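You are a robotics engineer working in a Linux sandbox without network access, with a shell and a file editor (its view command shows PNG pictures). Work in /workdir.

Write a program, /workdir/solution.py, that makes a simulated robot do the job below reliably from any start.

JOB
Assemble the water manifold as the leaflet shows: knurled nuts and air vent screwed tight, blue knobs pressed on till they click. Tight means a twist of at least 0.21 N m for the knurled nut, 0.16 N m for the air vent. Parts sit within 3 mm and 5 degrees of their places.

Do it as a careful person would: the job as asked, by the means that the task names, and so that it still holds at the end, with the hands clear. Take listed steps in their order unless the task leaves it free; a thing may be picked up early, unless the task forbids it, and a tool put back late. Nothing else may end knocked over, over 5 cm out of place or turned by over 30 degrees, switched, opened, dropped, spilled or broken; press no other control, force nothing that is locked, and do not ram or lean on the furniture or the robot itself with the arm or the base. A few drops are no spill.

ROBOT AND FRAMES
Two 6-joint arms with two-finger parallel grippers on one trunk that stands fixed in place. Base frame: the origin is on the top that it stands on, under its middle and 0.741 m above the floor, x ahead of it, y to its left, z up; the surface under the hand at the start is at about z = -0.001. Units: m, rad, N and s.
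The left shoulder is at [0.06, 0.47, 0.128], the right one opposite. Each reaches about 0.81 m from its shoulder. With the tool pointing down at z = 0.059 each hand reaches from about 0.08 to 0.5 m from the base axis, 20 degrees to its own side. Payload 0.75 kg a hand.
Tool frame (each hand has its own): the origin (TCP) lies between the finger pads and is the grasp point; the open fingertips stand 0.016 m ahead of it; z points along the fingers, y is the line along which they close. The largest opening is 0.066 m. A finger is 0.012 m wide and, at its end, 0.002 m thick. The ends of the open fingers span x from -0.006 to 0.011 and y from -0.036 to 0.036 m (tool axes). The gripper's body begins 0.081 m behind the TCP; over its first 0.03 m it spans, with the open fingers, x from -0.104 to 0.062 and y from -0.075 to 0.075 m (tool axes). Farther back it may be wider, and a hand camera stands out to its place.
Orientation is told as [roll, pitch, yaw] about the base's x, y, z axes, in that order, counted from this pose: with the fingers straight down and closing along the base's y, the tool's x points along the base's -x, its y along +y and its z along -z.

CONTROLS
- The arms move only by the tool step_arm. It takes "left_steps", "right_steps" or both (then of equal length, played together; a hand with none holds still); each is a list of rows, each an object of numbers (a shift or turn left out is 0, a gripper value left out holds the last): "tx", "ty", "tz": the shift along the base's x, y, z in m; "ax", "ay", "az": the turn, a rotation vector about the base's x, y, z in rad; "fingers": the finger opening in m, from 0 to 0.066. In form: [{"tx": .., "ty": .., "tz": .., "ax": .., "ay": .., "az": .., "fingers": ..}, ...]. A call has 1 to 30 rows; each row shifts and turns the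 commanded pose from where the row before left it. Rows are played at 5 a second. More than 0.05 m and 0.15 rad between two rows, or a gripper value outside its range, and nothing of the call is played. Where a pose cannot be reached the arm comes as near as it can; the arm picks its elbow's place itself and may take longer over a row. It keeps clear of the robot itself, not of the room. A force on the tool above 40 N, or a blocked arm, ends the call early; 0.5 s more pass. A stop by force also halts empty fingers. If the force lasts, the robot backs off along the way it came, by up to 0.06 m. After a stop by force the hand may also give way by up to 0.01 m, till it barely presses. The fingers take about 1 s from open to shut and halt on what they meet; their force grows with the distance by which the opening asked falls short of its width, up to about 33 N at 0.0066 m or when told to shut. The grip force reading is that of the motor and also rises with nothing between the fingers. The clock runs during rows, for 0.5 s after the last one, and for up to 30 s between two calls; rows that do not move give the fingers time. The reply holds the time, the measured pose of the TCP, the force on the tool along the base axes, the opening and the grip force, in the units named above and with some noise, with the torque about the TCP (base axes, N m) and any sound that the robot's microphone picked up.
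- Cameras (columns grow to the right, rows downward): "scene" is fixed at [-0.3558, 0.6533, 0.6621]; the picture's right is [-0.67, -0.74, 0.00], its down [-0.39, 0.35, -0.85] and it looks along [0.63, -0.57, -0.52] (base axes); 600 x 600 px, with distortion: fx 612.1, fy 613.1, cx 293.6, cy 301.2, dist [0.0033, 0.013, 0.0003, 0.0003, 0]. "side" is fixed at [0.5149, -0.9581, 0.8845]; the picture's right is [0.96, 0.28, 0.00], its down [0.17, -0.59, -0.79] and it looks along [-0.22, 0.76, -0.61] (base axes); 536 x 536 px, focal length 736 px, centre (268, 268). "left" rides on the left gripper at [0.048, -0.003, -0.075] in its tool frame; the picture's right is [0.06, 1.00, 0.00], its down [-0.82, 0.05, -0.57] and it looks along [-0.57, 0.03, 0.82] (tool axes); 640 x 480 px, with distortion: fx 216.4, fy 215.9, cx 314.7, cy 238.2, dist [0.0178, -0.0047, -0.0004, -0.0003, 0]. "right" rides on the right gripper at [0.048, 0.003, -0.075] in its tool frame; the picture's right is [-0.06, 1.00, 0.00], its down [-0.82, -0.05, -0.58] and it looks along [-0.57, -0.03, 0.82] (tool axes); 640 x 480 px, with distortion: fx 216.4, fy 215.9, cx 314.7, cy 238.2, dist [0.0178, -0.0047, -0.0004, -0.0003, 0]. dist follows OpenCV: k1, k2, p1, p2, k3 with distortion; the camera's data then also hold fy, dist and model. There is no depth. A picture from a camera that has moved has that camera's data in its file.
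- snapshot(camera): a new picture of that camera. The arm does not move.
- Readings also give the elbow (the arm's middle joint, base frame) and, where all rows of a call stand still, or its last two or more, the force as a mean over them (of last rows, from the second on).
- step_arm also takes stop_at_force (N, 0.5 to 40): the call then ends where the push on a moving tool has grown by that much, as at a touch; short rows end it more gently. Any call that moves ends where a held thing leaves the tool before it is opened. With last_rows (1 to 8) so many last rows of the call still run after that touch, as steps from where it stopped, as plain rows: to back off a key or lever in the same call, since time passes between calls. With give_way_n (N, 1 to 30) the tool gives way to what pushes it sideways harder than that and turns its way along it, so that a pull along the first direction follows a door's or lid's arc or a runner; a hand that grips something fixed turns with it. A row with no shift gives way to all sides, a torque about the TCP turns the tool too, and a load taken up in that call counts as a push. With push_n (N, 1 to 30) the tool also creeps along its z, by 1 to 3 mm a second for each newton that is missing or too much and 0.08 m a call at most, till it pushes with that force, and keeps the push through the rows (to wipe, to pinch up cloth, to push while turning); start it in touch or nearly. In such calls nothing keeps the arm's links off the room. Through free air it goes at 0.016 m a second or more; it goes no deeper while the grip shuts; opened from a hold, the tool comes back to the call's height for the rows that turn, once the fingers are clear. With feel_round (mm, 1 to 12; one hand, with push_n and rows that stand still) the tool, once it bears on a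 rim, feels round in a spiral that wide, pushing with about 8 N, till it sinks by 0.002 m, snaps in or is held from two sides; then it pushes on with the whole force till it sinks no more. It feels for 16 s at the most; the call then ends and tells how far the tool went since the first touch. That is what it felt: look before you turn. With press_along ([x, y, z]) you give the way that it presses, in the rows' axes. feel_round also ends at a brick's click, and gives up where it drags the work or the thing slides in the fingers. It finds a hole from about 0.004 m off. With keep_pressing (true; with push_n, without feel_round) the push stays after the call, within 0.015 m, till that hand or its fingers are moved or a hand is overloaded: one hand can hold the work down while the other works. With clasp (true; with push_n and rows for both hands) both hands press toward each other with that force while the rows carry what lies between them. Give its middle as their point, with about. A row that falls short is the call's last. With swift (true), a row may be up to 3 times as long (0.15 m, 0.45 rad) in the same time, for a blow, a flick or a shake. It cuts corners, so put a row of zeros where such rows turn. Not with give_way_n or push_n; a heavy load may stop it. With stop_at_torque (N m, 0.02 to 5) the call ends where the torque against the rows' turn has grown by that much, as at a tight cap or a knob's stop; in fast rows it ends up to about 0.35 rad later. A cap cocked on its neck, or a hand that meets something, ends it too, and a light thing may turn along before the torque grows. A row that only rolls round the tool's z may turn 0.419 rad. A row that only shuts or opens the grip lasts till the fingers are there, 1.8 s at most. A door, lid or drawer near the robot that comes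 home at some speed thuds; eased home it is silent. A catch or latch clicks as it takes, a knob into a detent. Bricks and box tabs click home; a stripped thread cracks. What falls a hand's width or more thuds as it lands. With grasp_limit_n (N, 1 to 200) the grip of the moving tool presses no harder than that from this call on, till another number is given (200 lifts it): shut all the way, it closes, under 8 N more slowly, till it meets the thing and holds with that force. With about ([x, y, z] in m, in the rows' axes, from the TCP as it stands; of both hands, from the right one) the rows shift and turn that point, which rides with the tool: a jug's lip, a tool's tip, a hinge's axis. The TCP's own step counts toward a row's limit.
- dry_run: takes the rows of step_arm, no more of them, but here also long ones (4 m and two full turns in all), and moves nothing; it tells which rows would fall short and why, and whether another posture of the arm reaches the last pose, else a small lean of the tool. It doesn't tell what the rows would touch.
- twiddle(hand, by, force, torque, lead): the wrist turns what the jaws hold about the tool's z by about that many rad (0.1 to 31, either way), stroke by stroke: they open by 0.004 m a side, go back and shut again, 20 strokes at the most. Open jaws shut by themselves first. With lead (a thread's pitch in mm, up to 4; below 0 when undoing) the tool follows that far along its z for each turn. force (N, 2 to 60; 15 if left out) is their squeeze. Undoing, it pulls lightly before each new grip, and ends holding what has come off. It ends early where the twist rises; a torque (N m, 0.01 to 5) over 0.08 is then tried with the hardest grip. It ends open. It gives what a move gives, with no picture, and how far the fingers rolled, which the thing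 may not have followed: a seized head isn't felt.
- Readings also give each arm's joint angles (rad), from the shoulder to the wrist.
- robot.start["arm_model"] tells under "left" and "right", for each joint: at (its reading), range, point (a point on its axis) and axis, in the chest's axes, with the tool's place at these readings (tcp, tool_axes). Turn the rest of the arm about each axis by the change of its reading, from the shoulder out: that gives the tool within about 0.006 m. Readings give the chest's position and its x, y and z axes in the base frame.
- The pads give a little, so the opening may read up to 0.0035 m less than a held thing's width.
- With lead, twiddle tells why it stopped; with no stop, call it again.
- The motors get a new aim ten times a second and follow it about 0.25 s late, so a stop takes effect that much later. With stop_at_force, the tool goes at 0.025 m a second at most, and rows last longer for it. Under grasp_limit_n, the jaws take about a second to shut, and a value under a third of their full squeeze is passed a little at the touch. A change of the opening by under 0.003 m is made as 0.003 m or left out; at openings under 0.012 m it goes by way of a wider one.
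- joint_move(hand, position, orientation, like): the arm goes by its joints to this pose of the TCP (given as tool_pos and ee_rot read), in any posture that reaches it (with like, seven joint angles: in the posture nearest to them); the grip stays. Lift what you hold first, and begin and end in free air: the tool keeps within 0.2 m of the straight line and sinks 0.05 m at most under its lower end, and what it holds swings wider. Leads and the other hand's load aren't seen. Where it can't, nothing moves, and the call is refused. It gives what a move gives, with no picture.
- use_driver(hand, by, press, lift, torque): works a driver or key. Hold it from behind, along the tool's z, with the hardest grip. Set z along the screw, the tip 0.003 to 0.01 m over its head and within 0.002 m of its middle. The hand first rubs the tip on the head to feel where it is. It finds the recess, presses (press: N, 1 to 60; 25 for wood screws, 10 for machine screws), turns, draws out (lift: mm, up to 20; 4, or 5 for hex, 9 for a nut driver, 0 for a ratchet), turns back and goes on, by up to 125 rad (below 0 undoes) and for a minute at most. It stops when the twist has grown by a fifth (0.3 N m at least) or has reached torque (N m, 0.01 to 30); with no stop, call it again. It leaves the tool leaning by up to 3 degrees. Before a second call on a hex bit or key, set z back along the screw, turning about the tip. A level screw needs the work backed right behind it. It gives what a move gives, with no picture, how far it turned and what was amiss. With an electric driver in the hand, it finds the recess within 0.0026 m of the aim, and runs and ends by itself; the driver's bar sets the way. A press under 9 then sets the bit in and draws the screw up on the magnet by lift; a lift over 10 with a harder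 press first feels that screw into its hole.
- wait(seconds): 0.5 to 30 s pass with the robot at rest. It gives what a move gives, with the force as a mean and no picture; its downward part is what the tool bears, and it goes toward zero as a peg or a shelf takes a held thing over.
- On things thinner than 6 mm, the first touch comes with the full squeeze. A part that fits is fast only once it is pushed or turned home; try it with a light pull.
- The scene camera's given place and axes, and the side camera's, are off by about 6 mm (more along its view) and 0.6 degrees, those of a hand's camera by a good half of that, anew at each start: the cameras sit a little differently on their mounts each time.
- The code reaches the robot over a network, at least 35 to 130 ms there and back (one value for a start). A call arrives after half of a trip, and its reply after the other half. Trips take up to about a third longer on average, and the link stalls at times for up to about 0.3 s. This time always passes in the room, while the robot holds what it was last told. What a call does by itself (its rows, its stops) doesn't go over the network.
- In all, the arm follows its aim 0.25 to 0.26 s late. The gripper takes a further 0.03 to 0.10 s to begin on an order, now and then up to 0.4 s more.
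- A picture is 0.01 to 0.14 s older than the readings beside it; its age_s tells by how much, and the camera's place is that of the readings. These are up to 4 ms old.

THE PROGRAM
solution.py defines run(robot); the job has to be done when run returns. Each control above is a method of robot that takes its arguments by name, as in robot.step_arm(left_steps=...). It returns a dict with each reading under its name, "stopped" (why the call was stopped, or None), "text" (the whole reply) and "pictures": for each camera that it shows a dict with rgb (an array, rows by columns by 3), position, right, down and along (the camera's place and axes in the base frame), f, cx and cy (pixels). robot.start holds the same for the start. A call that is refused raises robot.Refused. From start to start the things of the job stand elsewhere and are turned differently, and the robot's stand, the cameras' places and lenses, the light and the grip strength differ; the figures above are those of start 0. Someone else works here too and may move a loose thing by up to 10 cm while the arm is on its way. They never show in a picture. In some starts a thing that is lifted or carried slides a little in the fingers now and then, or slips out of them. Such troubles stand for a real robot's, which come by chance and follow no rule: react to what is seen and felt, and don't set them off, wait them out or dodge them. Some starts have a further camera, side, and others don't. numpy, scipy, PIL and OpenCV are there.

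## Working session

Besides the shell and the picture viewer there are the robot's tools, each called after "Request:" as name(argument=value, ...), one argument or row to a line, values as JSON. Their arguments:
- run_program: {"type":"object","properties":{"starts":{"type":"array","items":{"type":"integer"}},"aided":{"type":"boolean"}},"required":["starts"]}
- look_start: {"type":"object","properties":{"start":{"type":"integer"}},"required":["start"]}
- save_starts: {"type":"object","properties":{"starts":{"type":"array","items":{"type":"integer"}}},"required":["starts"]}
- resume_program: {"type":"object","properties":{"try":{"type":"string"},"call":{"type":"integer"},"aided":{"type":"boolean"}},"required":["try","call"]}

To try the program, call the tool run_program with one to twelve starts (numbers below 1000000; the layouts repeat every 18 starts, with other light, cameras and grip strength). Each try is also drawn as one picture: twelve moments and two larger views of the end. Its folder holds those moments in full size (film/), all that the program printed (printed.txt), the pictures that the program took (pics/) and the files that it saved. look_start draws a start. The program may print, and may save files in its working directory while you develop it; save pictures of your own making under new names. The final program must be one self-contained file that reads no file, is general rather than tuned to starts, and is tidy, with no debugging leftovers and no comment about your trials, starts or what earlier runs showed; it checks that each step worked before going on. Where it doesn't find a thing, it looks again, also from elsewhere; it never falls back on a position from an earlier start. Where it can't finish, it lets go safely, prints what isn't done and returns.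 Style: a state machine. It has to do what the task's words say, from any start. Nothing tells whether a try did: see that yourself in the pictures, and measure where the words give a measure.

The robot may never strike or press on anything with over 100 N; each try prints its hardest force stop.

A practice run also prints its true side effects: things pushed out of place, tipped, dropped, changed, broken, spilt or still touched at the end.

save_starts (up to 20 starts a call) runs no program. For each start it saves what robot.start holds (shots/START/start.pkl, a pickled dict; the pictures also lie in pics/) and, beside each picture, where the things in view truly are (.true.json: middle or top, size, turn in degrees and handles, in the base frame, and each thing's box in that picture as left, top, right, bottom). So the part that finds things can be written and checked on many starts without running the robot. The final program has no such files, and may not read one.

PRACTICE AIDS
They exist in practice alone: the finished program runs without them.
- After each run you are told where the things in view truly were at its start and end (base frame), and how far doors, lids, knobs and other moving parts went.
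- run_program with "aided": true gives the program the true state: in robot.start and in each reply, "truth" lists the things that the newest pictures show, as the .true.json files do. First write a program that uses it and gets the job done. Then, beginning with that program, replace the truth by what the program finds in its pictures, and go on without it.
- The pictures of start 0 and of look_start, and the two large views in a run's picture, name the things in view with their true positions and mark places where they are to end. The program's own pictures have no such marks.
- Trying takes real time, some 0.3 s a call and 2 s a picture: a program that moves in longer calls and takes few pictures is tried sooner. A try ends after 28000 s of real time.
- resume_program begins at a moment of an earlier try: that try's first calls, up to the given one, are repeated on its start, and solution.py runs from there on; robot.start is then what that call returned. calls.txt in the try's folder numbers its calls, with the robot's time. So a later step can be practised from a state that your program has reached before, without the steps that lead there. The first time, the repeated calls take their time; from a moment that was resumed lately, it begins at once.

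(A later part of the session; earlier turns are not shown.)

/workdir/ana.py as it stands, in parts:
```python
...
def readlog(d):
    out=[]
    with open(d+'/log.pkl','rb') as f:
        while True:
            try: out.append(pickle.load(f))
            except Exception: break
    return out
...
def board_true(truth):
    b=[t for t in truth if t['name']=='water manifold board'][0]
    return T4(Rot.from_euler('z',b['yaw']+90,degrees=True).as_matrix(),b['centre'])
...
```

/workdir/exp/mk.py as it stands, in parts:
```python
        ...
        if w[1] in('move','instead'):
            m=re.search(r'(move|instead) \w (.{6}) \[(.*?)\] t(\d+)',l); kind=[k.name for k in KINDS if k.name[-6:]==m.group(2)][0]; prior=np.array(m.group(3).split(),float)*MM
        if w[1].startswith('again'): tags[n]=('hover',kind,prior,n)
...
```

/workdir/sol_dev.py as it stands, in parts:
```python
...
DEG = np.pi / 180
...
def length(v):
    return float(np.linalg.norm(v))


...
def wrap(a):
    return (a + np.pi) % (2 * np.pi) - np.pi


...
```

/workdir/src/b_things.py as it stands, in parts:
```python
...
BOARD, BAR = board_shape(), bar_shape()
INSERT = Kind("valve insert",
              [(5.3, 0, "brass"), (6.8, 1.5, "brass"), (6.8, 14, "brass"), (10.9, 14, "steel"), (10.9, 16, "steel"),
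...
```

```bash
cd /workdir && for d in runs/02[12]_*; do echo -n "$(grep ' width ' $d/dev.txt | awk '{s+=$4} END {printf "%.1f ", s/NR}')"; done; echo; cat > exp/y2.py <<'E'
import sys,glob,re; sys.path.insert(0,'/workdir/exp')
from off import *
S={}; shown=0
for d in sorted(glob.glob('runs/022_*')):
    for n,name,kw,r in ana.readlog(d):
        if name!='step_arm': continue
        side='left' if 'left_steps' in kw else 'right'; other={'left':'right','right':'left'}[side]; rows=kw[side+'_steps']
        still=0
        for row in rows[::-1]:
            if any(abs(v)>1e-9 for k,v in row.items() if k!='fingers'): break
            still+=1
        S.setdefault((min(still,12),'push_n' in kw),[]).append(r[other+'_wrist_torque'][2])
        if still>=12 and not shown: print(r['text'][:900]); shown=1
for k,v in sorted(S.items()): print(k,len(v),np.std(np.diff(v))/1.414, np.median(abs(np.diff(v))))
d='runs/022_start8'; aim=0
for n,name,kw,r in ana.readlog(d):
    if name in('step_arm','joint_move') and 339<=n<=396:
        rows=kw.get('left_steps',[]); print(n,name[:4],'%.3f'%sum(x.get('az',0) for x in rows),np.round(r['left_joint angles'],3)[[0,4,6]],(np.array(r['left_tool_pos'])*1e3).round(1),r['left_contact_force'],r['left_wrist_torque'],r['left_width'])
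E
OMP_NUM_THREADS=1 python3 exp/y2.py | cut -c1-900 | head -75
```

```text
33.0 32.9 31.5 33.1 32.9 30.8 30.2 33.0 33.0 32.9 33.0 33.0 32.5 30.0 
time: 108.3
left_tool_pos: [0.1631, 0.0975, 0.0898]
left_ee_rot: [-0.085, 0.115, -0.106]
left_contact_force: [-2.3, 8.9, 25.5]
left_mean force: [-1.34, 6.35, 20.67]
left_wrist_torque: [0.66, 0.16, -0.13]
left_width: 0.0123
left_gripper_force: 8.6
left_joint angles: [1.229, 0.166, 0.0, 1.841, 0.157, 1.114, 1.058]
left_elbow: [0.096, 0.3679, 0.4142]
right_tool_pos: [0.2466, -0.4207, 0.2473]
right_ee_rot: [0.005, 0.019, 0.511]
right_contact_force: [1.1, -1.3, 2.2]
right_mean force: [0.78, -0.7, 1.75]
right_wrist_torque: [0.01, 0.21, 0.03]
right_width: 0.066
right_gripper_force: 0.1
right_joint angles: [0.258, -0.534, 0.0, 2.004, 0.0, 1.693, -0.253]
right_elbow: [-0.0381, -0.4961, 0.417]
left joints allow a turn about the tool's z of: [4.014, -1.92]
chest position: [-0.0001, 0.0001, 0.1279]
chest axes: [[1.0, 0.0, 0.0001], [0.0, 1.0, 0.0001], [-0.0001, -0.0001, 1.0]]
(0, False) 742 0.021352406633481504 0.02
(1, False) 2444 0.020773206593609456 0.02
(2, False) 604 0.022677101655200767 0.02
(6, True) 23 0.032301603942669926 0.03
(12, True) 58 0.02472750821281543 0.03
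339 step 5.389 [ 1.215 -0.021  2.688] [238.1   4.   79.4] [0.5, 1.1, -1.8] [-0.05, 0.09, 0.01] 0.0424
340 step 0.000 [ 1.213 -0.023  2.693] [238.6   4.1  79.4] [2.9, -8.0, 1.2] [0.28, 0.04, 0.01] 0.0306
341 step 0.003 [ 1.213 -0.023  2.693] [238.6   4.1  79.4] [2.9, -8.5, 0.3] [0.26, 0.01, 0.03] 0.0306
342 step -5.392 [ 1.211 -0.024 -0.641] [239.2   6.8  79.6] [2.1, -2.7, 8.9] [0.3, 0.1, -0.09] 0.0312
343 join 0.000 [ 1.211 -0.024 -0.637] [239.2   6.8  79.6] [-1.3, 2.6, 1.3] [-0.15, -0.13, 0.03] 0.0312
344 step 0.000 [ 1.211 -0.023 -0.637] [239.2   6.8  79.6] [0.2, 1.7, -0.1] [-0.12, -0.09, 0.04] 0.0308
345 step -0.025 [ 1.211 -0.024 -0.658] [239.2   6.8  79.6] [-0.7, 1.2, -0.2] [-0.09, -0.06, 0.08] 0.0308
346 step -0.025 [ 1.211 -0.024 -0.681] [239.3   6.8  79.6] [-1.2, 0.5, -0.4] [0.07, 0.02, 0.09] 0.0308
347 step -0.025 [ 1.211 -0.024 -0.707] [239.5   6.9  79.6] [-0.3, 2.6, -0.3] [-0.22, -0.06, 0.09] 0.0308
348 step -0.025 [ 1.211 -0.024 -0.726] [239.6   7.   79.6] [-0.4, 4.3, -0.1] [-0.13, -0.02, 0.1] 0.0306
349 step -0.025 [ 1.211 -0.024 -0.752] [239.7   7.   79.6] [1.5, 0.3, 0.5] [-0.17, -0.03, 0.14] 0.0306
350 step -0.025 [ 1.211 -0.026 -0.775] [239.6   7.   79.7] [1.4, -2.9, -0.2] [0.04, 0.03, 0.18] 0.0306
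351 step -0.025 [ 1.211 -0.026 -0.798] [239.7   7.   79.7] [1.2, -0.4, 0.1] [-0.09, -0.07, 0.17] 0.0306
352 step -0.025 [ 1.211 -0.028 -0.822] [239.9   7.1  79.7] [1.0, 0.0, 0.2] [-0.07, -0.03, 0.14] 0.0306
353 step -0.025 [ 1.211 -0.028 -0.845] [240.    7.2  79.7] [1.1, 1.1, 0.6] [-0.18, -0.04, 0.17] 0.0304
354 step -0.025 [ 1.211 -0.03  -0.871] [240.3   7.3  79.6] [0.6, 0.6, -0.9] [-0.16, -0.01, 0.16] 0.0302
355 step -0.025 [ 1.211 -0.03  -0.899] [240.5   7.4  79.6] [1.3, -1.8, 0.5] [0.15, -0.12, 0.18] 0.0302
356 step -0.025 [ 1.21  -0.03  -0.918] [240.7   7.5  79.6] [0.1, 3.0, -0.8] [-0.21, -0.03, 0.17] 0.0302
357 step -0.025 [ 1.21  -0.028 -0.946] [240.8   8.   79.4] [1.6, -2.0, 4.7] [-0.08, -0.23, 0.29] 0.03
358 step 0.000 [ 1.211 -0.028 -0.958] [240.    7.4  79.5] [-0.5, 0.9, -0.2] [-0.04, -0.02, 0.01] 0.0431
359 step 0.008 [ 1.211 -0.024 -0.958] [239.    6.2 142.3] [-1.0, 3.4, -5.5] [-0.21, -0.03, -0.02] 0.0431
360 step 0.000 [ 1.211 -0.024 -0.958] [239.2   5.7 143.3] [-0.7, 3.1, -5.4] [-0.18, -0.07, -0.03] 0.0659
361 step 1.903 [ 1.206 -0.017  0.939] [243.1   0.1 141.7] [-3.0, 5.2, 0.2] [-0.18, 0.01, 0.01] 0.0659
363 step 0.000 [ 1.206 -0.017  0.937] [243.5   0.4 141.5] [1.2, -2.2, 3.1] [0.12, 0.01, 0.05] 0.0429
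364 step -0.004 [ 1.213 -0.019  0.946] [238.5   4.2 127.7] [3.8, -8.5, -0.7] [-0.16, -0.03, 0.01] 0.0429
365 step -0.002 [ 1.216 -0.023  0.949] [237.9   3.8 104.2] [0.8, 0.1, 2.9] [0.17, 0.08, 0.02] 0.0429
366 step 0.002 [ 1.216 -0.019  0.949] [236.9   4.   87.9] [0.0, -2.7, 3.7] [0.21, -0.01, 0.03] 0.0429
367 step -0.001 [ 1.213 -0.019  0.946] [238.6   3.8  82.1] [1.6, -3.3, 3.5] [0.23, 0.04, 0.03] 0.0429
368 step 1.754 [ 1.213 -0.019  2.693] [238.7   4.1  80.2] [-0.8, 2.0, 1.4] [-0.01, 0.08, 0.01] 0.0429
369 step 0.000 [ 1.213 -0.019  2.697] [238.4   3.9  80.2] [0.0, -2.2, 3.8] [-0.03, 0.06, -0.05] 0.031
370 step -0.005 [ 1.215 -0.021  2.697] [238.2   3.8  80.1] [2.7, -7.2, 0.2] [0.13, 0.18, -0.02] 0.031
371 step -5.396 [ 1.216 -0.019  2.534] [237.2   1.5  80.1] [-0.2, 2.0, -7.6] [-0.2, 0.04, -0.03] 0.031
372 join 0.000 [ 1.216 -0.019  2.543] [237.2   1.6  80.1] [0.8, 0.3, -4.1] [0.12, -0.02, 0.05] 0.031
373 step 0.000 [ 1.216 -0.019  2.536] [237.2   1.5  80.1] [-0.7, 0.5, -2.2] [-0.03, -0.02, 0.0] 0.0306
374 step -0.025 [ 1.216 -0.019  2.513] [237.1   1.5  80.1] [-0.9, -1.3, -1.0] [0.03, -0.09, 0.03] 0.0306
375 step -0.025 [ 1.216 -0.017  2.491] [237.    1.5  80.1] [-1.3, 2.0, -2.5] [-0.09, -0.14, 0.06] 0.0306
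376 step -0.025 [ 1.216 -0.017  2.468] [237.    1.4  80.1] [-0.2, -2.1, -1.9] [-0.05, -0.15, 0.06] 0.0306
377 step -0.025 [ 1.216 -0.017  2.442] [236.9   1.4  80.1] [-1.2, 2.6, -4.1] [-0.07, -0.15, 0.06] 0.0306
378 step -0.025 [ 1.216 -0.016  2.421] [236.8   1.4  80.1] [0.5, -2.4, -2.5] [0.09, -0.2, 0.1] 0.0306
379 step -0.025 [ 1.216 -0.016  2.391] [236.7   1.   79.9] [-1.5, 1.6, -5.7] [0.07, -0.12, 0.09] 0.0306
380 step -0.025 [ 1.216 -0.016  2.375] [236.6   1.   79.8] [-2.1, 2.7, -5.6] [-0.24, 0.03, 0.13] 0.0306
381 step -0.025 [ 1.216 -0.016  2.347] [236.5   0.9  79.9] [1.0, -3.1, -2.3] [0.15, -0.06, 0.12] 0.0304
382 step -0.025 [ 1.218 -0.016  2.325] [236.3   0.8  79.8] [-1.8, 2.1, -3.4] [-0.22, -0.02, 0.14] 0.0302
383 step -0.025 [ 1.218 -0.016  2.299] [236.    0.7  79.9] [-0.5, -3.7, -2.2] [0.15, -0.07, 0.12] 0.0302
384 step -0.025 [ 1.218 -0.016  2.276] [235.9   0.7  79.9] [-1.5, -1.3, -2.5] [0.0, 0.02, 0.2] 0.0302
385 step -0.025 [ 1.218 -0.016  2.255] [235.8   0.6  79.9] [-0.5, -3.1, -2.4] [0.04, 0.08, 0.18] 0.0302
386 step -0.025 [ 1.218 -0.016  2.231] [235.6   0.5  79.9] [0.1, -3.2, -2.7] [0.06, 0.1, 0.21] 0.03
387 step 0.000 [ 1.22  -0.019  2.215] [236.2   0.9  80. ] [1.2, -2.6, -0.3] [0.09, -0.01, 0.03] 0.0431
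```

```bash
cd /workdir && cat exp/m5.py | head -40; sed -n 186,198p runs/022_start8/calls.txt | cut -c1-140
```

```text
def run(robot):
    f=open('/workdir/runs/018_start29/log.pkl','rb'); first=_pickle.load(f)[3]
    for c in first['pictures']: first['pictures'][c]['rgb']=np.zeros((9,9,3),np.uint8)
    now=robot.start; robot.start=first; link=Link(robot); arm=Arm(link,'right'); link.reply=now
    arm.take_aim()
    def st(tag,s=''): print(tag,'q %.2f T %.2f'%(arm.rolled,arm.reading('wrist_torque')[2]),(arm.reading('tool_pos')*1e3).round(1),'w %.1f'%(arm.opening*1e3),'t %.1f'%link.reply['time'],s[28:70],link.heard)
    def grip(f): link.call('step_arm',right_steps=[{'fingers':0.0}],grasp_limit_n=f)
    for g,pace,thr in [(18,.14,.03),(18,.14,.02),(18,.22,.03),(13,.14,.03),(200,.07,.03),(18,.14,.1)]:
        grip(g); st('grip %s %s %s'%(g,pace,thr))
        s=arm.roll(2.8-arm.rolled,pace,stop_at_torque=thr); st(' run',s)
        if g==200 or thr==.1:
            grip(200)
            for k in range(6):
                arm.roll(.03); st('  step')
                if arm.reading('wrist_torque')[2]>.4: break
        grip(200); arm.roll(-.05); st('  undo'); arm.roll(-.1); st('  undo'); arm.roll(-.15); st('  undo'); arm.roll(-1.6,.3); st('  back')
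    arm.grip(.045)
186 338.9 s step_arm
187 342.2 s step_arm
188 343.4 s step_arm
189 344.4 s step_arm
190 352.1 s step_arm
191 353.4 s step_arm
192 356.8 s step_arm
193 358.1 s step_arm
194 359.1 s step_arm
195 364.4 s step_arm
196 365.7 s joint_move
197 366.9 s step_arm
198 367.7 s step_arm
```

```bash
cd /workdir && python3 - <<'E'
import ana
for n,name,kw,r in ana.readlog('runs/022_start8'):
    if name!='note' and 194<=n<=205: print(n,name,[ (t['yaw'],t['centre']) for t in (r.get('truth') or []) if t['name']=='knurled nut' and t['centre'][2]>.05], r.get('left_wrist_torque'))
    if n==205 and name!='note': print([t for t in r['truth'] if t['name']=='knurled nut'][:2])
E
```

```text
194 step_arm [(-47.0, [0.263, 0.119, 0.073])] [-0.11, -0.2, -0.03]
195 step_arm [(135.0, [0.265, 0.118, 0.072])] [0.05, 0.06, -0.13]
196 joint_move [(135.0, [0.265, 0.118, 0.072])] [-0.21, -0.03, -0.02]
197 step_arm [(135.0, [0.265, 0.118, 0.072])] [-0.2, -0.08, 0.01]
198 step_arm [(134.0, [0.265, 0.118, 0.072])] [-0.05, -0.02, 0.29]
199 step_arm [(133.0, [0.265, 0.118, 0.072])] [0.13, 0.1, 0.38]
200 step_arm [(132.0, [0.265, 0.118, 0.072])] [-0.12, -0.05, 0.36]
201 step_arm [(132.0, [0.265, 0.118, 0.072])] [-0.13, -0.04, 0.06]
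202 step_arm [(132.0, [0.265, 0.118, 0.072])] [-0.15, -0.06, 0.0]
203 step_arm [(132.0, [0.265, 0.118, 0.072])] [-0.16, -0.05, -0.01]
204 step_arm [(132.0, [0.265, 0.118, 0.072])] [0.22, 0.07, -0.01]
205 snapshot [(132.0, [0.265, 0.118, 0.072])] None
[{'name': 'knurled nut', 'centre': [0.442, 0.234, 0.016], 'size': [0.032, 0.032, 0.016], 'yaw': 144.0, 'tilt': 0, 'foot_top_z': [0.008, 0.024]}, {'name': 'knurled nut', 'centre': [0.432, 0.046, 0.016], 'size': [0.032, 0.032, 0.016], 'yaw': -116.0, 'tilt': 0, 'foot_top_z': [0.008, 0.024]}]
```

```bash
cd /workdir && cat > exp/y1.py <<'E'
# overtravel of screwed parts (true yaw since seating) against torque readings
import sys,glob,re; sys.path.insert(0,'/workdir/exp')
from off import *
PAIRS={'nut':{}, 'ent':{}}
for d in sorted(sum([glob.glob('runs/'+a+'*') for a in sys.argv[1:]],[])):
    LL=[x for x in ana.readlog(d) if x[1]!='note']; L={n:r for n,name,kw,r in LL}; KW={n:kw for n,name,kw,r in LL}; out=[]
    def state(n):
        while 'left_tool_pos' not in L[n]: n-=1
        return L[n]
    def yaw(n):
        T=[t for t in L[n]['truth'] if t['name'][-3:]==kind]; return min(T,key=lambda t:length((np.array(t['centre'])-state(n)[side+'_tool_pos'])*[1,1,.5]))['yaw']
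    for l in open(d+'/dev.txt'):
        w=l.split(); n=int(w[0]) if w[0].isdigit() else 0
        if len(w)<3: continue
        if w[1]=='move': side={'l':'left','r':'right'}[w[2]]; kind=re.search(r'(\w\w\w) \[',l).group(1); y0=None
        if w[2]=='SCREW' and y0 is None: y0=yaw(n)
        if w[1]=='tighten':
            T=[float(x) for x in w[2:-2]]; A=[round(wrap((y0-yaw(k))*DEG)/DEG) for k in range(n-len(T),n+1)]
            for a,b,t in zip(A,A[1:],T):
                if b>a: PAIRS[kind].setdefault(b,[]).append(t)
            out.append('%s %d>%d (%s)'%(kind[0],A[0],A[-1],' '.join('%d'%(100*x) for x in T[-2:])))
    print(d[5:].replace('_start','_').ljust(6),' '.join(out))
for k,P in PAIRS.items(): print(k,' '.join('%d:%.2f(%d)'%(a,np.median(v),len(v)) for a,v in sorted(P.items()) if abs(a)<30))
E
OMP_NUM_THREADS=1 python3 exp/y1.py 021 022
```

```text
021_36 n 4>5 (34 41) n 0>4 (39 42) n 20>20 (36 40) n 4>4 (32 38) e 25>26 (27 37)
021_38 n 19>21 (43 41) n 3>4 (32 38) n 5>6 (32 44) n 3>4 (32 40) e -19>-12 (30 27)
021_40 n 5>5 (36 43) n 7>7 (32 38) n -2>-1 (9 26) n 3>4 (33 34) n 5>6 (32 37) e -22>-8 (33 33)
021_41 n 2>4 (35 40) n 2>3 (36 36) n 2>3 (36 33)
021_43 n 5>6 (37 39) n 18>20 (41 40) n 6>7 (33 50) n 5>6 (34 46) e -8>-8 (28 36)
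021_48 n 5>5 (35 34) n 4>6 (39 38) n -4>2 (20 28) n 3>5 (34 40) n -1>4 (33 34) e -19>-10 (27 31)
022_1  n -1>3 (33 34) n 6>6 (39 38) n 4>6 (43 46) n -1>4 (37 43) e -17>-7 (30 35)
022_10 n -3>4 (33 32) n -2>5 (36 39) n 1>5 (36 36) n 7>8 (35 62) e -22>-12 (27 30)
022_11 n -5>2 (30 28) n 2>5 (38 38) n 5>6 (35 54) n -14>3 (24 36) n 5>6 (34 45) n -6>3 (32 31) n 4>5 (32 41)
022_13 n 1>3 (35 38) n 4>5 (37 38) n 4>5 (33 40) n 1>4 (35 38) e -7>-5 (31 32)
022_41 n 0>0 (45 44) n 2>5 (32 38) n 0>0 (36 49) n 3>4 (33 39) e -14>-8 (27 31)
022_6  n 2>5 (43 42) n 5>5 (33 37) n 5>6 (38 49) n 5>6 (44 45) e -8>-6 (34 37)
022_8  n 1>4 (38 36) n 0>4 (35 43) n -155>-137 (12 15) n -11>0 (17 28) n -13>0 (18 21) n 0>0 (37 37) n 1>3 (37 38) e -22>-6 (27 33)
022_9  n 5>6 (33 42) n -2>3 (34 32) n 7>7 (33 39) n -10>4 (32 33) e -21>-11 (28 27)
nut -13:0.06(1) -12:0.03(1) -11:0.05(2) -10:0.06(3) -9:0.07(2) -8:0.07(3) -7:0.10(3) -6:0.09(4) -5:0.12(4) -4:0.13(5) -3:0.14(6) -2:0.17(7) -1:0.17(10) 0:0.21(11) 1:0.24(11) 2:0.28(17) 3:0.34(18) 4:0.35(18) 5:0.39(12) 6:0.44(11) 7:0.50(1) 8:0.62(1) 19:0.28(1) 20:0.42(2) 21:0.41(1)
ent -21:0.10(3) -20:0.13(3) -19:0.14(2) -18:0.18(6) -17:0.21(5) -16:0.21(7) -15:0.23(6) -14:0.22(3) -13:0.24(6) -12:0.27(7) -11:0.26(4) -10:0.27(4) -9:0.29(4) -8:0.31(3) -7:0.34(2) -6:0.33(3) -5:0.32(1) 26:0.37(1)
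```

```bash
cd /workdir && cat > exp/y3.py <<'E'
import sys; sys.path.insert(0,'/workdir')
import ana,numpy as np
d,side,a,b=sys.argv[1:5]
for n,name,kw,r in ana.readlog('runs/'+d):
    if name in('step_arm','joint_move') and int(a)<=n<=int(b):
        rows=kw.get(side+'_steps',[]); t=min([t for t in r['truth'] if t['name']=='knurled nut'],key=lambda t:np.linalg.norm(np.array(t['centre'])-r[side+'_tool_pos']))
        print(n,name[:4],'%.3f'%sum(x.get('az',0) for x in rows),'q6',r[side+'_joint angles'][6],'yaw',t['yaw'],(np.array(r[side+'_tool_pos'])*1e3).round(1),r[side+'_contact_force'],r[side+'_wrist_torque'][2],r[side+'_width'])
E
python3 exp/y3.py 022_start8 left 354 397 | sed -n '1,6p;14,19p;28,44p'; grep -n "tighten\|move " runs/022_start41/dev.txt | sed -n '10,30p' | cut -c1-90
```

```text
354 step -0.025 q6 -0.871 yaw -143.0 [240.3   7.3  79.6] [0.6, 0.6, -0.9] 0.16 0.0302
355 step -0.025 q6 -0.899 yaw -143.0 [240.5   7.4  79.6] [1.3, -1.8, 0.5] 0.18 0.0302
356 step -0.025 q6 -0.918 yaw -144.0 [240.7   7.5  79.6] [0.1, 3.0, -0.8] 0.17 0.0302
357 step -0.025 q6 -0.946 yaw -144.0 [240.8   8.   79.4] [1.6, -2.0, 4.7] 0.29 0.03
358 step 0.000 q6 -0.958 yaw -144.0 [240.    7.4  79.5] [-0.5, 0.9, -0.2] 0.01 0.0431
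359 step 0.008 q6 -0.958 yaw -144.0 [239.    6.2 142.3] [-1.0, 3.4, -5.5] -0.02 0.0431
368 step 1.754 q6 2.693 yaw -144.0 [238.7   4.1  80.2] [-0.8, 2.0, 1.4] 0.01 0.0429
369 step 0.000 q6 2.697 yaw -144.0 [238.4   3.9  80.2] [0.0, -2.2, 3.8] -0.05 0.031
370 step -0.005 q6 2.697 yaw -144.0 [238.2   3.8  80.1] [2.7, -7.2, 0.2] -0.02 0.031
371 step -5.396 q6 2.534 yaw -131.0 [237.2   1.5  80.1] [-0.2, 2.0, -7.6] -0.03 0.031
372 join 0.000 q6 2.543 yaw -130.0 [237.2   1.6  80.1] [0.8, 0.3, -4.1] 0.05 0.031
373 step 0.000 q6 2.536 yaw -131.0 [237.2   1.5  80.1] [-0.7, 0.5, -2.2] 0.0 0.0306
382 step -0.025 q6 2.325 yaw -140.0 [236.3   0.8  79.8] [-1.8, 2.1, -3.4] 0.14 0.0302
383 step -0.025 q6 2.299 yaw -141.0 [236.    0.7  79.9] [-0.5, -3.7, -2.2] 0.12 0.0302
384 step -0.025 q6 2.276 yaw -142.0 [235.9   0.7  79.9] [-1.5, -1.3, -2.5] 0.2 0.0302
385 step -0.025 q6 2.255 yaw -143.0 [235.8   0.6  79.9] [-0.5, -3.1, -2.4] 0.18 0.0302
386 step -0.025 q6 2.231 yaw -144.0 [235.6   0.5  79.9] [0.1, -3.2, -2.7] 0.21 0.03
387 step 0.000 q6 2.215 yaw -144.0 [236.2   0.9  80. ] [1.2, -2.6, -0.3] 0.03 0.0431
388 step 0.485 q6 2.688 yaw -144.0 [236.4   1.2  80. ] [-1.2, 3.0, -1.8] -0.01 0.0431
389 step 0.000 q6 2.695 yaw -144.0 [237.6   1.6  80.2] [-0.9, 2.7, -0.8] -0.03 0.0306
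390 step 0.002 q6 2.695 yaw -144.0 [237.6   1.6  80.2] [4.8, -12.2, 3.2] -0.04 0.0306
391 step -5.394 q6 2.553 yaw -144.0 [237.4   0.6  79.8] [3.0, -9.1, 4.6] -0.12 0.0308
392 join 0.000 q6 2.56 yaw -144.0 [237.3   0.7  79.8] [0.1, -0.8, 0.4] 0.11 0.0306
393 step 0.000 q6 2.559 yaw -144.0 [237.3   0.7  79.8] [-0.4, 4.2, 0.6] 0.12 0.0302
394 step -0.025 q6 2.557 yaw -144.0 [237.3   0.7  79.8] [-0.5, -0.6, -0.9] 0.37 0.0302
395 step -0.025 q6 2.529 yaw -144.0 [237.3   0.6  79.8] [0.1, -0.4, -0.1] 0.37 0.0302
396 step 0.000 q6 2.505 yaw -144.0 [237.3   0.6  79.8] [-0.1, 0.9, 0.0] 0.05 0.0424
397 step 0.003 q6 2.503 yaw -144.0 [237.   -0.7 139.8] [0.5, -0.4, -4.0] 0.01 0.0424
258:241   move l ed nut [124.6 120.8 8.0] t0 -> seat -20 cost 3.3 pitch 0 lean 0/0 open 48
285:282   tighten 0.36 0.49 w 30.2
293:287   move r ed nut [137.3 -149.4 8.0] t0 -> seat -80 cost 4.6 pitch 0 lean 0/0 open 4
322:331   tighten 0.33 0.39 w 30.2
330:336   move r r vent [88.2 -243.8 26.5] t0 -> seat -136 cost 1.7 pitch 0 lean 0/0 open 
356:378   tighten 0.23 0.25 0.25 0.27 0.31 w 28.7
```

```bash
cd /workdir && grep "proud\|tighten" runs/022_start41/dev.txt | sed -n '6,14p' | cut -c1-80; python3 exp/y3.py 022_start41 left 255 283 | sed -n '1,9p;21,29p'
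```

```text
112   proud [-0.9 0.2 -3.3] [0.9 0.5 2.9]
156   proud [-0.3 -0.0 0.5] [ 1.2 -1.8 11.1]
185   tighten 0.3 0.45 0.44 w 30.4
207   proud [-0.7 -0.3 -0.0] [ 1.3 -1.  10.6]
236   tighten 0.27 0.28 0.32 0.38 w 30.2
257   proud [0.3 -0.2 0.1] [ 1.1 -5.2 11.8]
282   tighten 0.36 0.49 w 30.2
306   proud [-0.2 -0.3 0.5] [ 2.   5.2 15.2]
331   tighten 0.33 0.39 w 30.2
255 step 0.003 q6 1.1 yaw 103.0 [276.5  40.7 129.6] [0.6, -2.0, 3.6] 0.01 0.0304
256 step -0.011 q6 1.096 yaw 103.0 [276.6  39.6 102.4] [0.7, -1.2, 2.0] 0.0 0.0304
257 step -0.003 q6 1.094 yaw 103.0 [276.1  39.7  86.7] [1.1, -5.2, 11.8] 0.03 0.0304
258 step 0.000 q6 1.094 yaw 103.0 [276.1  40.1  85. ] [0.9, -1.7, 3.4] -0.01 0.0423
259 step 0.001 q6 1.101 yaw 103.0 [272.6  40.4  84.6] [4.4, -9.1, -1.3] -0.02 0.0423
260 step 1.594 q6 2.69 yaw 103.0 [271.1  40.9  85. ] [2.5, -4.6, -3.1] -0.05 0.0423
261 step 0.000 q6 2.7 yaw 104.0 [272.6  41.5  85. ] [3.1, -2.7, 0.6] -0.06 0.0307
262 step -0.004 q6 2.7 yaw 105.0 [272.6  41.4  85. ] [1.2, 0.2, 6.3] -0.01 0.0307
263 step -5.384 q6 -2.691 yaw 157.0 [271.4  40.5  84.1] [-2.3, 5.9, 0.9] -0.03 0.0307
275 step 5.382 q6 2.683 yaw -83.0 [272.4  39.5  83.3] [-1.2, 2.9, -2.0] 0.0 0.0426
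276 step 0.000 q6 2.691 yaw -83.0 [272.6  39.7  83.3] [0.6, -1.6, 0.0] 0.03 0.0313
277 step -0.007 q6 2.691 yaw -83.0 [272.6  39.7  83.3] [0.0, -0.8, -0.2] 0.03 0.0313
278 step -5.375 q6 -0.541 yaw 103.0 [272.6  40.3  82.9] [0.2, 0.1, 1.4] -0.05 0.0307
279 join 0.000 q6 -0.539 yaw 103.0 [272.6  40.3  82.9] [1.9, -3.1, 0.3] 0.01 0.0307
280 step 0.000 q6 -0.539 yaw 103.0 [272.6  40.3  82.9] [1.5, -2.5, -0.4] -0.02 0.0302
281 step -0.025 q6 -0.541 yaw 103.0 [272.6  40.3  82.9] [0.0, -1.7, -0.1] 0.36 0.0302
282 step -0.025 q6 -0.56 yaw 103.0 [272.5  40.   82.9] [1.3, -3.8, 1.0] 0.49 0.0302
283 step 0.000 q6 -0.592 yaw 103.0 [272.6  39.8  82.9] [1.2, -3.5, 0.1] 0.04 0.0423
```

```bash
cd /workdir
cat > exp/p1.py <<'E'
import sys,glob,re; sys.path.insert(0,'/workdir/exp')
from off import *
for d in sorted(sum([glob.glob('runs/'+a+'*') for a in sys.argv[1:]],[])):
    L={n:r for n,name,kw,r in ana.readlog(d) if name!='note'}; B=ana.board_true(L[0]['truth']); out=[]; kind=''
    def state(n):
        while 'left_tool_pos' not in L[n]: n-=1
        return L[n]
    def tr(n):
        T=[t for t in L[n]['truth'] if t['name'][-3:]==kind]; t=min(T,key=lambda t:length((np.array(t['centre'])-state(n)[side+'_tool_pos'])*[1,1,.5])); return t['centre'][2]*1e3-home,t['tilt']
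    home=min(t['centre'][2] for r in L.values() for t in r['truth'] if t['name']=='valve insert' and 60<(t['centre'][2]-B[2,3])*1e3 and r is L[max(k for k in L if 'pictures' in L[k] and L[k]['pictures'] and any(t['name']=='valve insert' for t in L[k]['truth']))])*1e3 if 0 else None
    zs=[t['centre'][2] for k in sorted(L)[-150:] for t in L[k]['truth'] if t['name']=='valve insert']; home=np.median(zs)*1e3
    for l in open(d+'/dev.txt'):
        w=l.split(); n=int(w[0]) if w[0].isdigit() else 0
        if len(w)<3: continue
        if w[1]=='move': side={'l':'left','r':'right'}[w[2]]; kind=re.search(r'(\w\w\w) \[',l).group(1)
        if w[1]=='press' and kind=='ert': v=re.search(r'\[(.*?)\]',l).group(1).split(); out.append('P[%.0f %s]F%.0f'%(np.hypot(float(v[0]),float(v[1])),v[2],L[n-1][side+'_mean force'][2] if side+'_mean force' in L[n-1] else -1))
        if w[1]=='CHECK' and kind=='ert': out.append('see%s true%.0f/%d |'%(w[7],*tr(n)))
    print(d[5:].replace('_start','_').ljust(6),' '.join(out))
E
OMP_NUM_THREADS=1 python3 exp/p1.py 021 022
```

```text
021_36 P[1 -2.6]F20 seeup true0/1 | P[0 -3.5]F23 seeup true0/0 | P[1 -4.4]F23 seeup true0/0 | P[1 -4.1]F22 seeup true0/0 |
021_38 seeup true10/1 | P[0 -3.0]F20 seeup true0/1 | P[1 -4.1]F24 seeup true0/1 | P[1 -2.8]F23 seeup true0/1 | P[3 -2.4]F20 seeup true0/1 |
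021_40 P[1 -3.3]F20 seeup true0/1 | P[1 -3.5]F20 seeup true0/1 | P[1 -3.4]F19 seeup true0/1 | P[1 -4.0]F25 seeup true0/0 |
021_41 P[1 -3.6]F23 seeup true0/1 | P[0 -3.4]F23 seeup true0/1 | P[0 -2.2]F23 seeup true2/1 | P[1 -3.1]F22 seeup true0/1 |
021_43 P[1 -3.4]F23 seeup true0/1 | P[2 -3.2]F23 seeup true1/2 | P[1 -3.0]F20 seeup true0/0 | P[0 -3.8]F24 seeup true0/0 |
021_48 seeup true4/3 | P[1 -4.4]F18 seeup true0/0 | P[0 -3.8]F22 seeup true0/0 | P[1 -3.5]F20 seeup true0/0 | P[1 -3.7]F23 seeup true0/0 |
022_1  P[1 -2.0]F21 seeup true1/0 | P[1 -3.8]F20 seeup true0/0 | P[0 -4.6]F22 seeup true0/1 | P[1 -2.8]F18 seeup true0/0 |
022_10 seeup true5/5 | P[0 -3.5]F23 seeup true0/0 | P[0 -2.7]F23 seeup true1/1 | P[0 -3.4]F22 seeup true0/0 | P[2 -3.6]F19 seeup true1/2 |
022_11 seeup true6/9 | P[2 -1.1]F18 seeup true2/1 | P[2 -2.8]F22 seeup true0/0 | P[0 -2.9]F21 seeup true0/1 | P[1 -3.8]F22 seeup true0/1 | P[0 -4.1]F22 seeup true0/0 |
022_13 seeup true6/4 | P[1 -4.0]F22 seeup true0/1 | P[1 -3.2]F22 seeup true0/1 | P[0 -3.6]F22 seeup true0/1 | P[2 -3.5]F23 seeup true0/0 |
022_41 P[1 -2.9]F22 seeup true1/1 | P[2 -3.4]F20 seeup true0/1 | P[1 -2.7]F22 seeup true1/1 | P[1 -3.6]F19 seeup true0/3 |
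022_6  seeup true10/2 | P[1 -3.9]F22 seeup true0/0 | P[2 -2.9]F22 seeup true0/1 | P[0 -3.7]F22 seeup true0/1 | P[1 -3.7]F23 seeup true0/1 |
022_8  P[1 -4.0]F23 seeup true0/1 | P[1 -3.8]F22 seeup true0/1 | P[2 -0.7]F20 seeup true3/1 | P[1 0.6]F20 seeup true4/4 | P[1 -4.4]F15 seeup true0/3 |
022_9  P[1 -3.5]F23 seeup true0/0 | P[1 -4.1]F21 seeup true0/0 | P[0 -2.1]F18 seeup true2/1 | P[1 -3.5]F23 seeup true0/0 |
```

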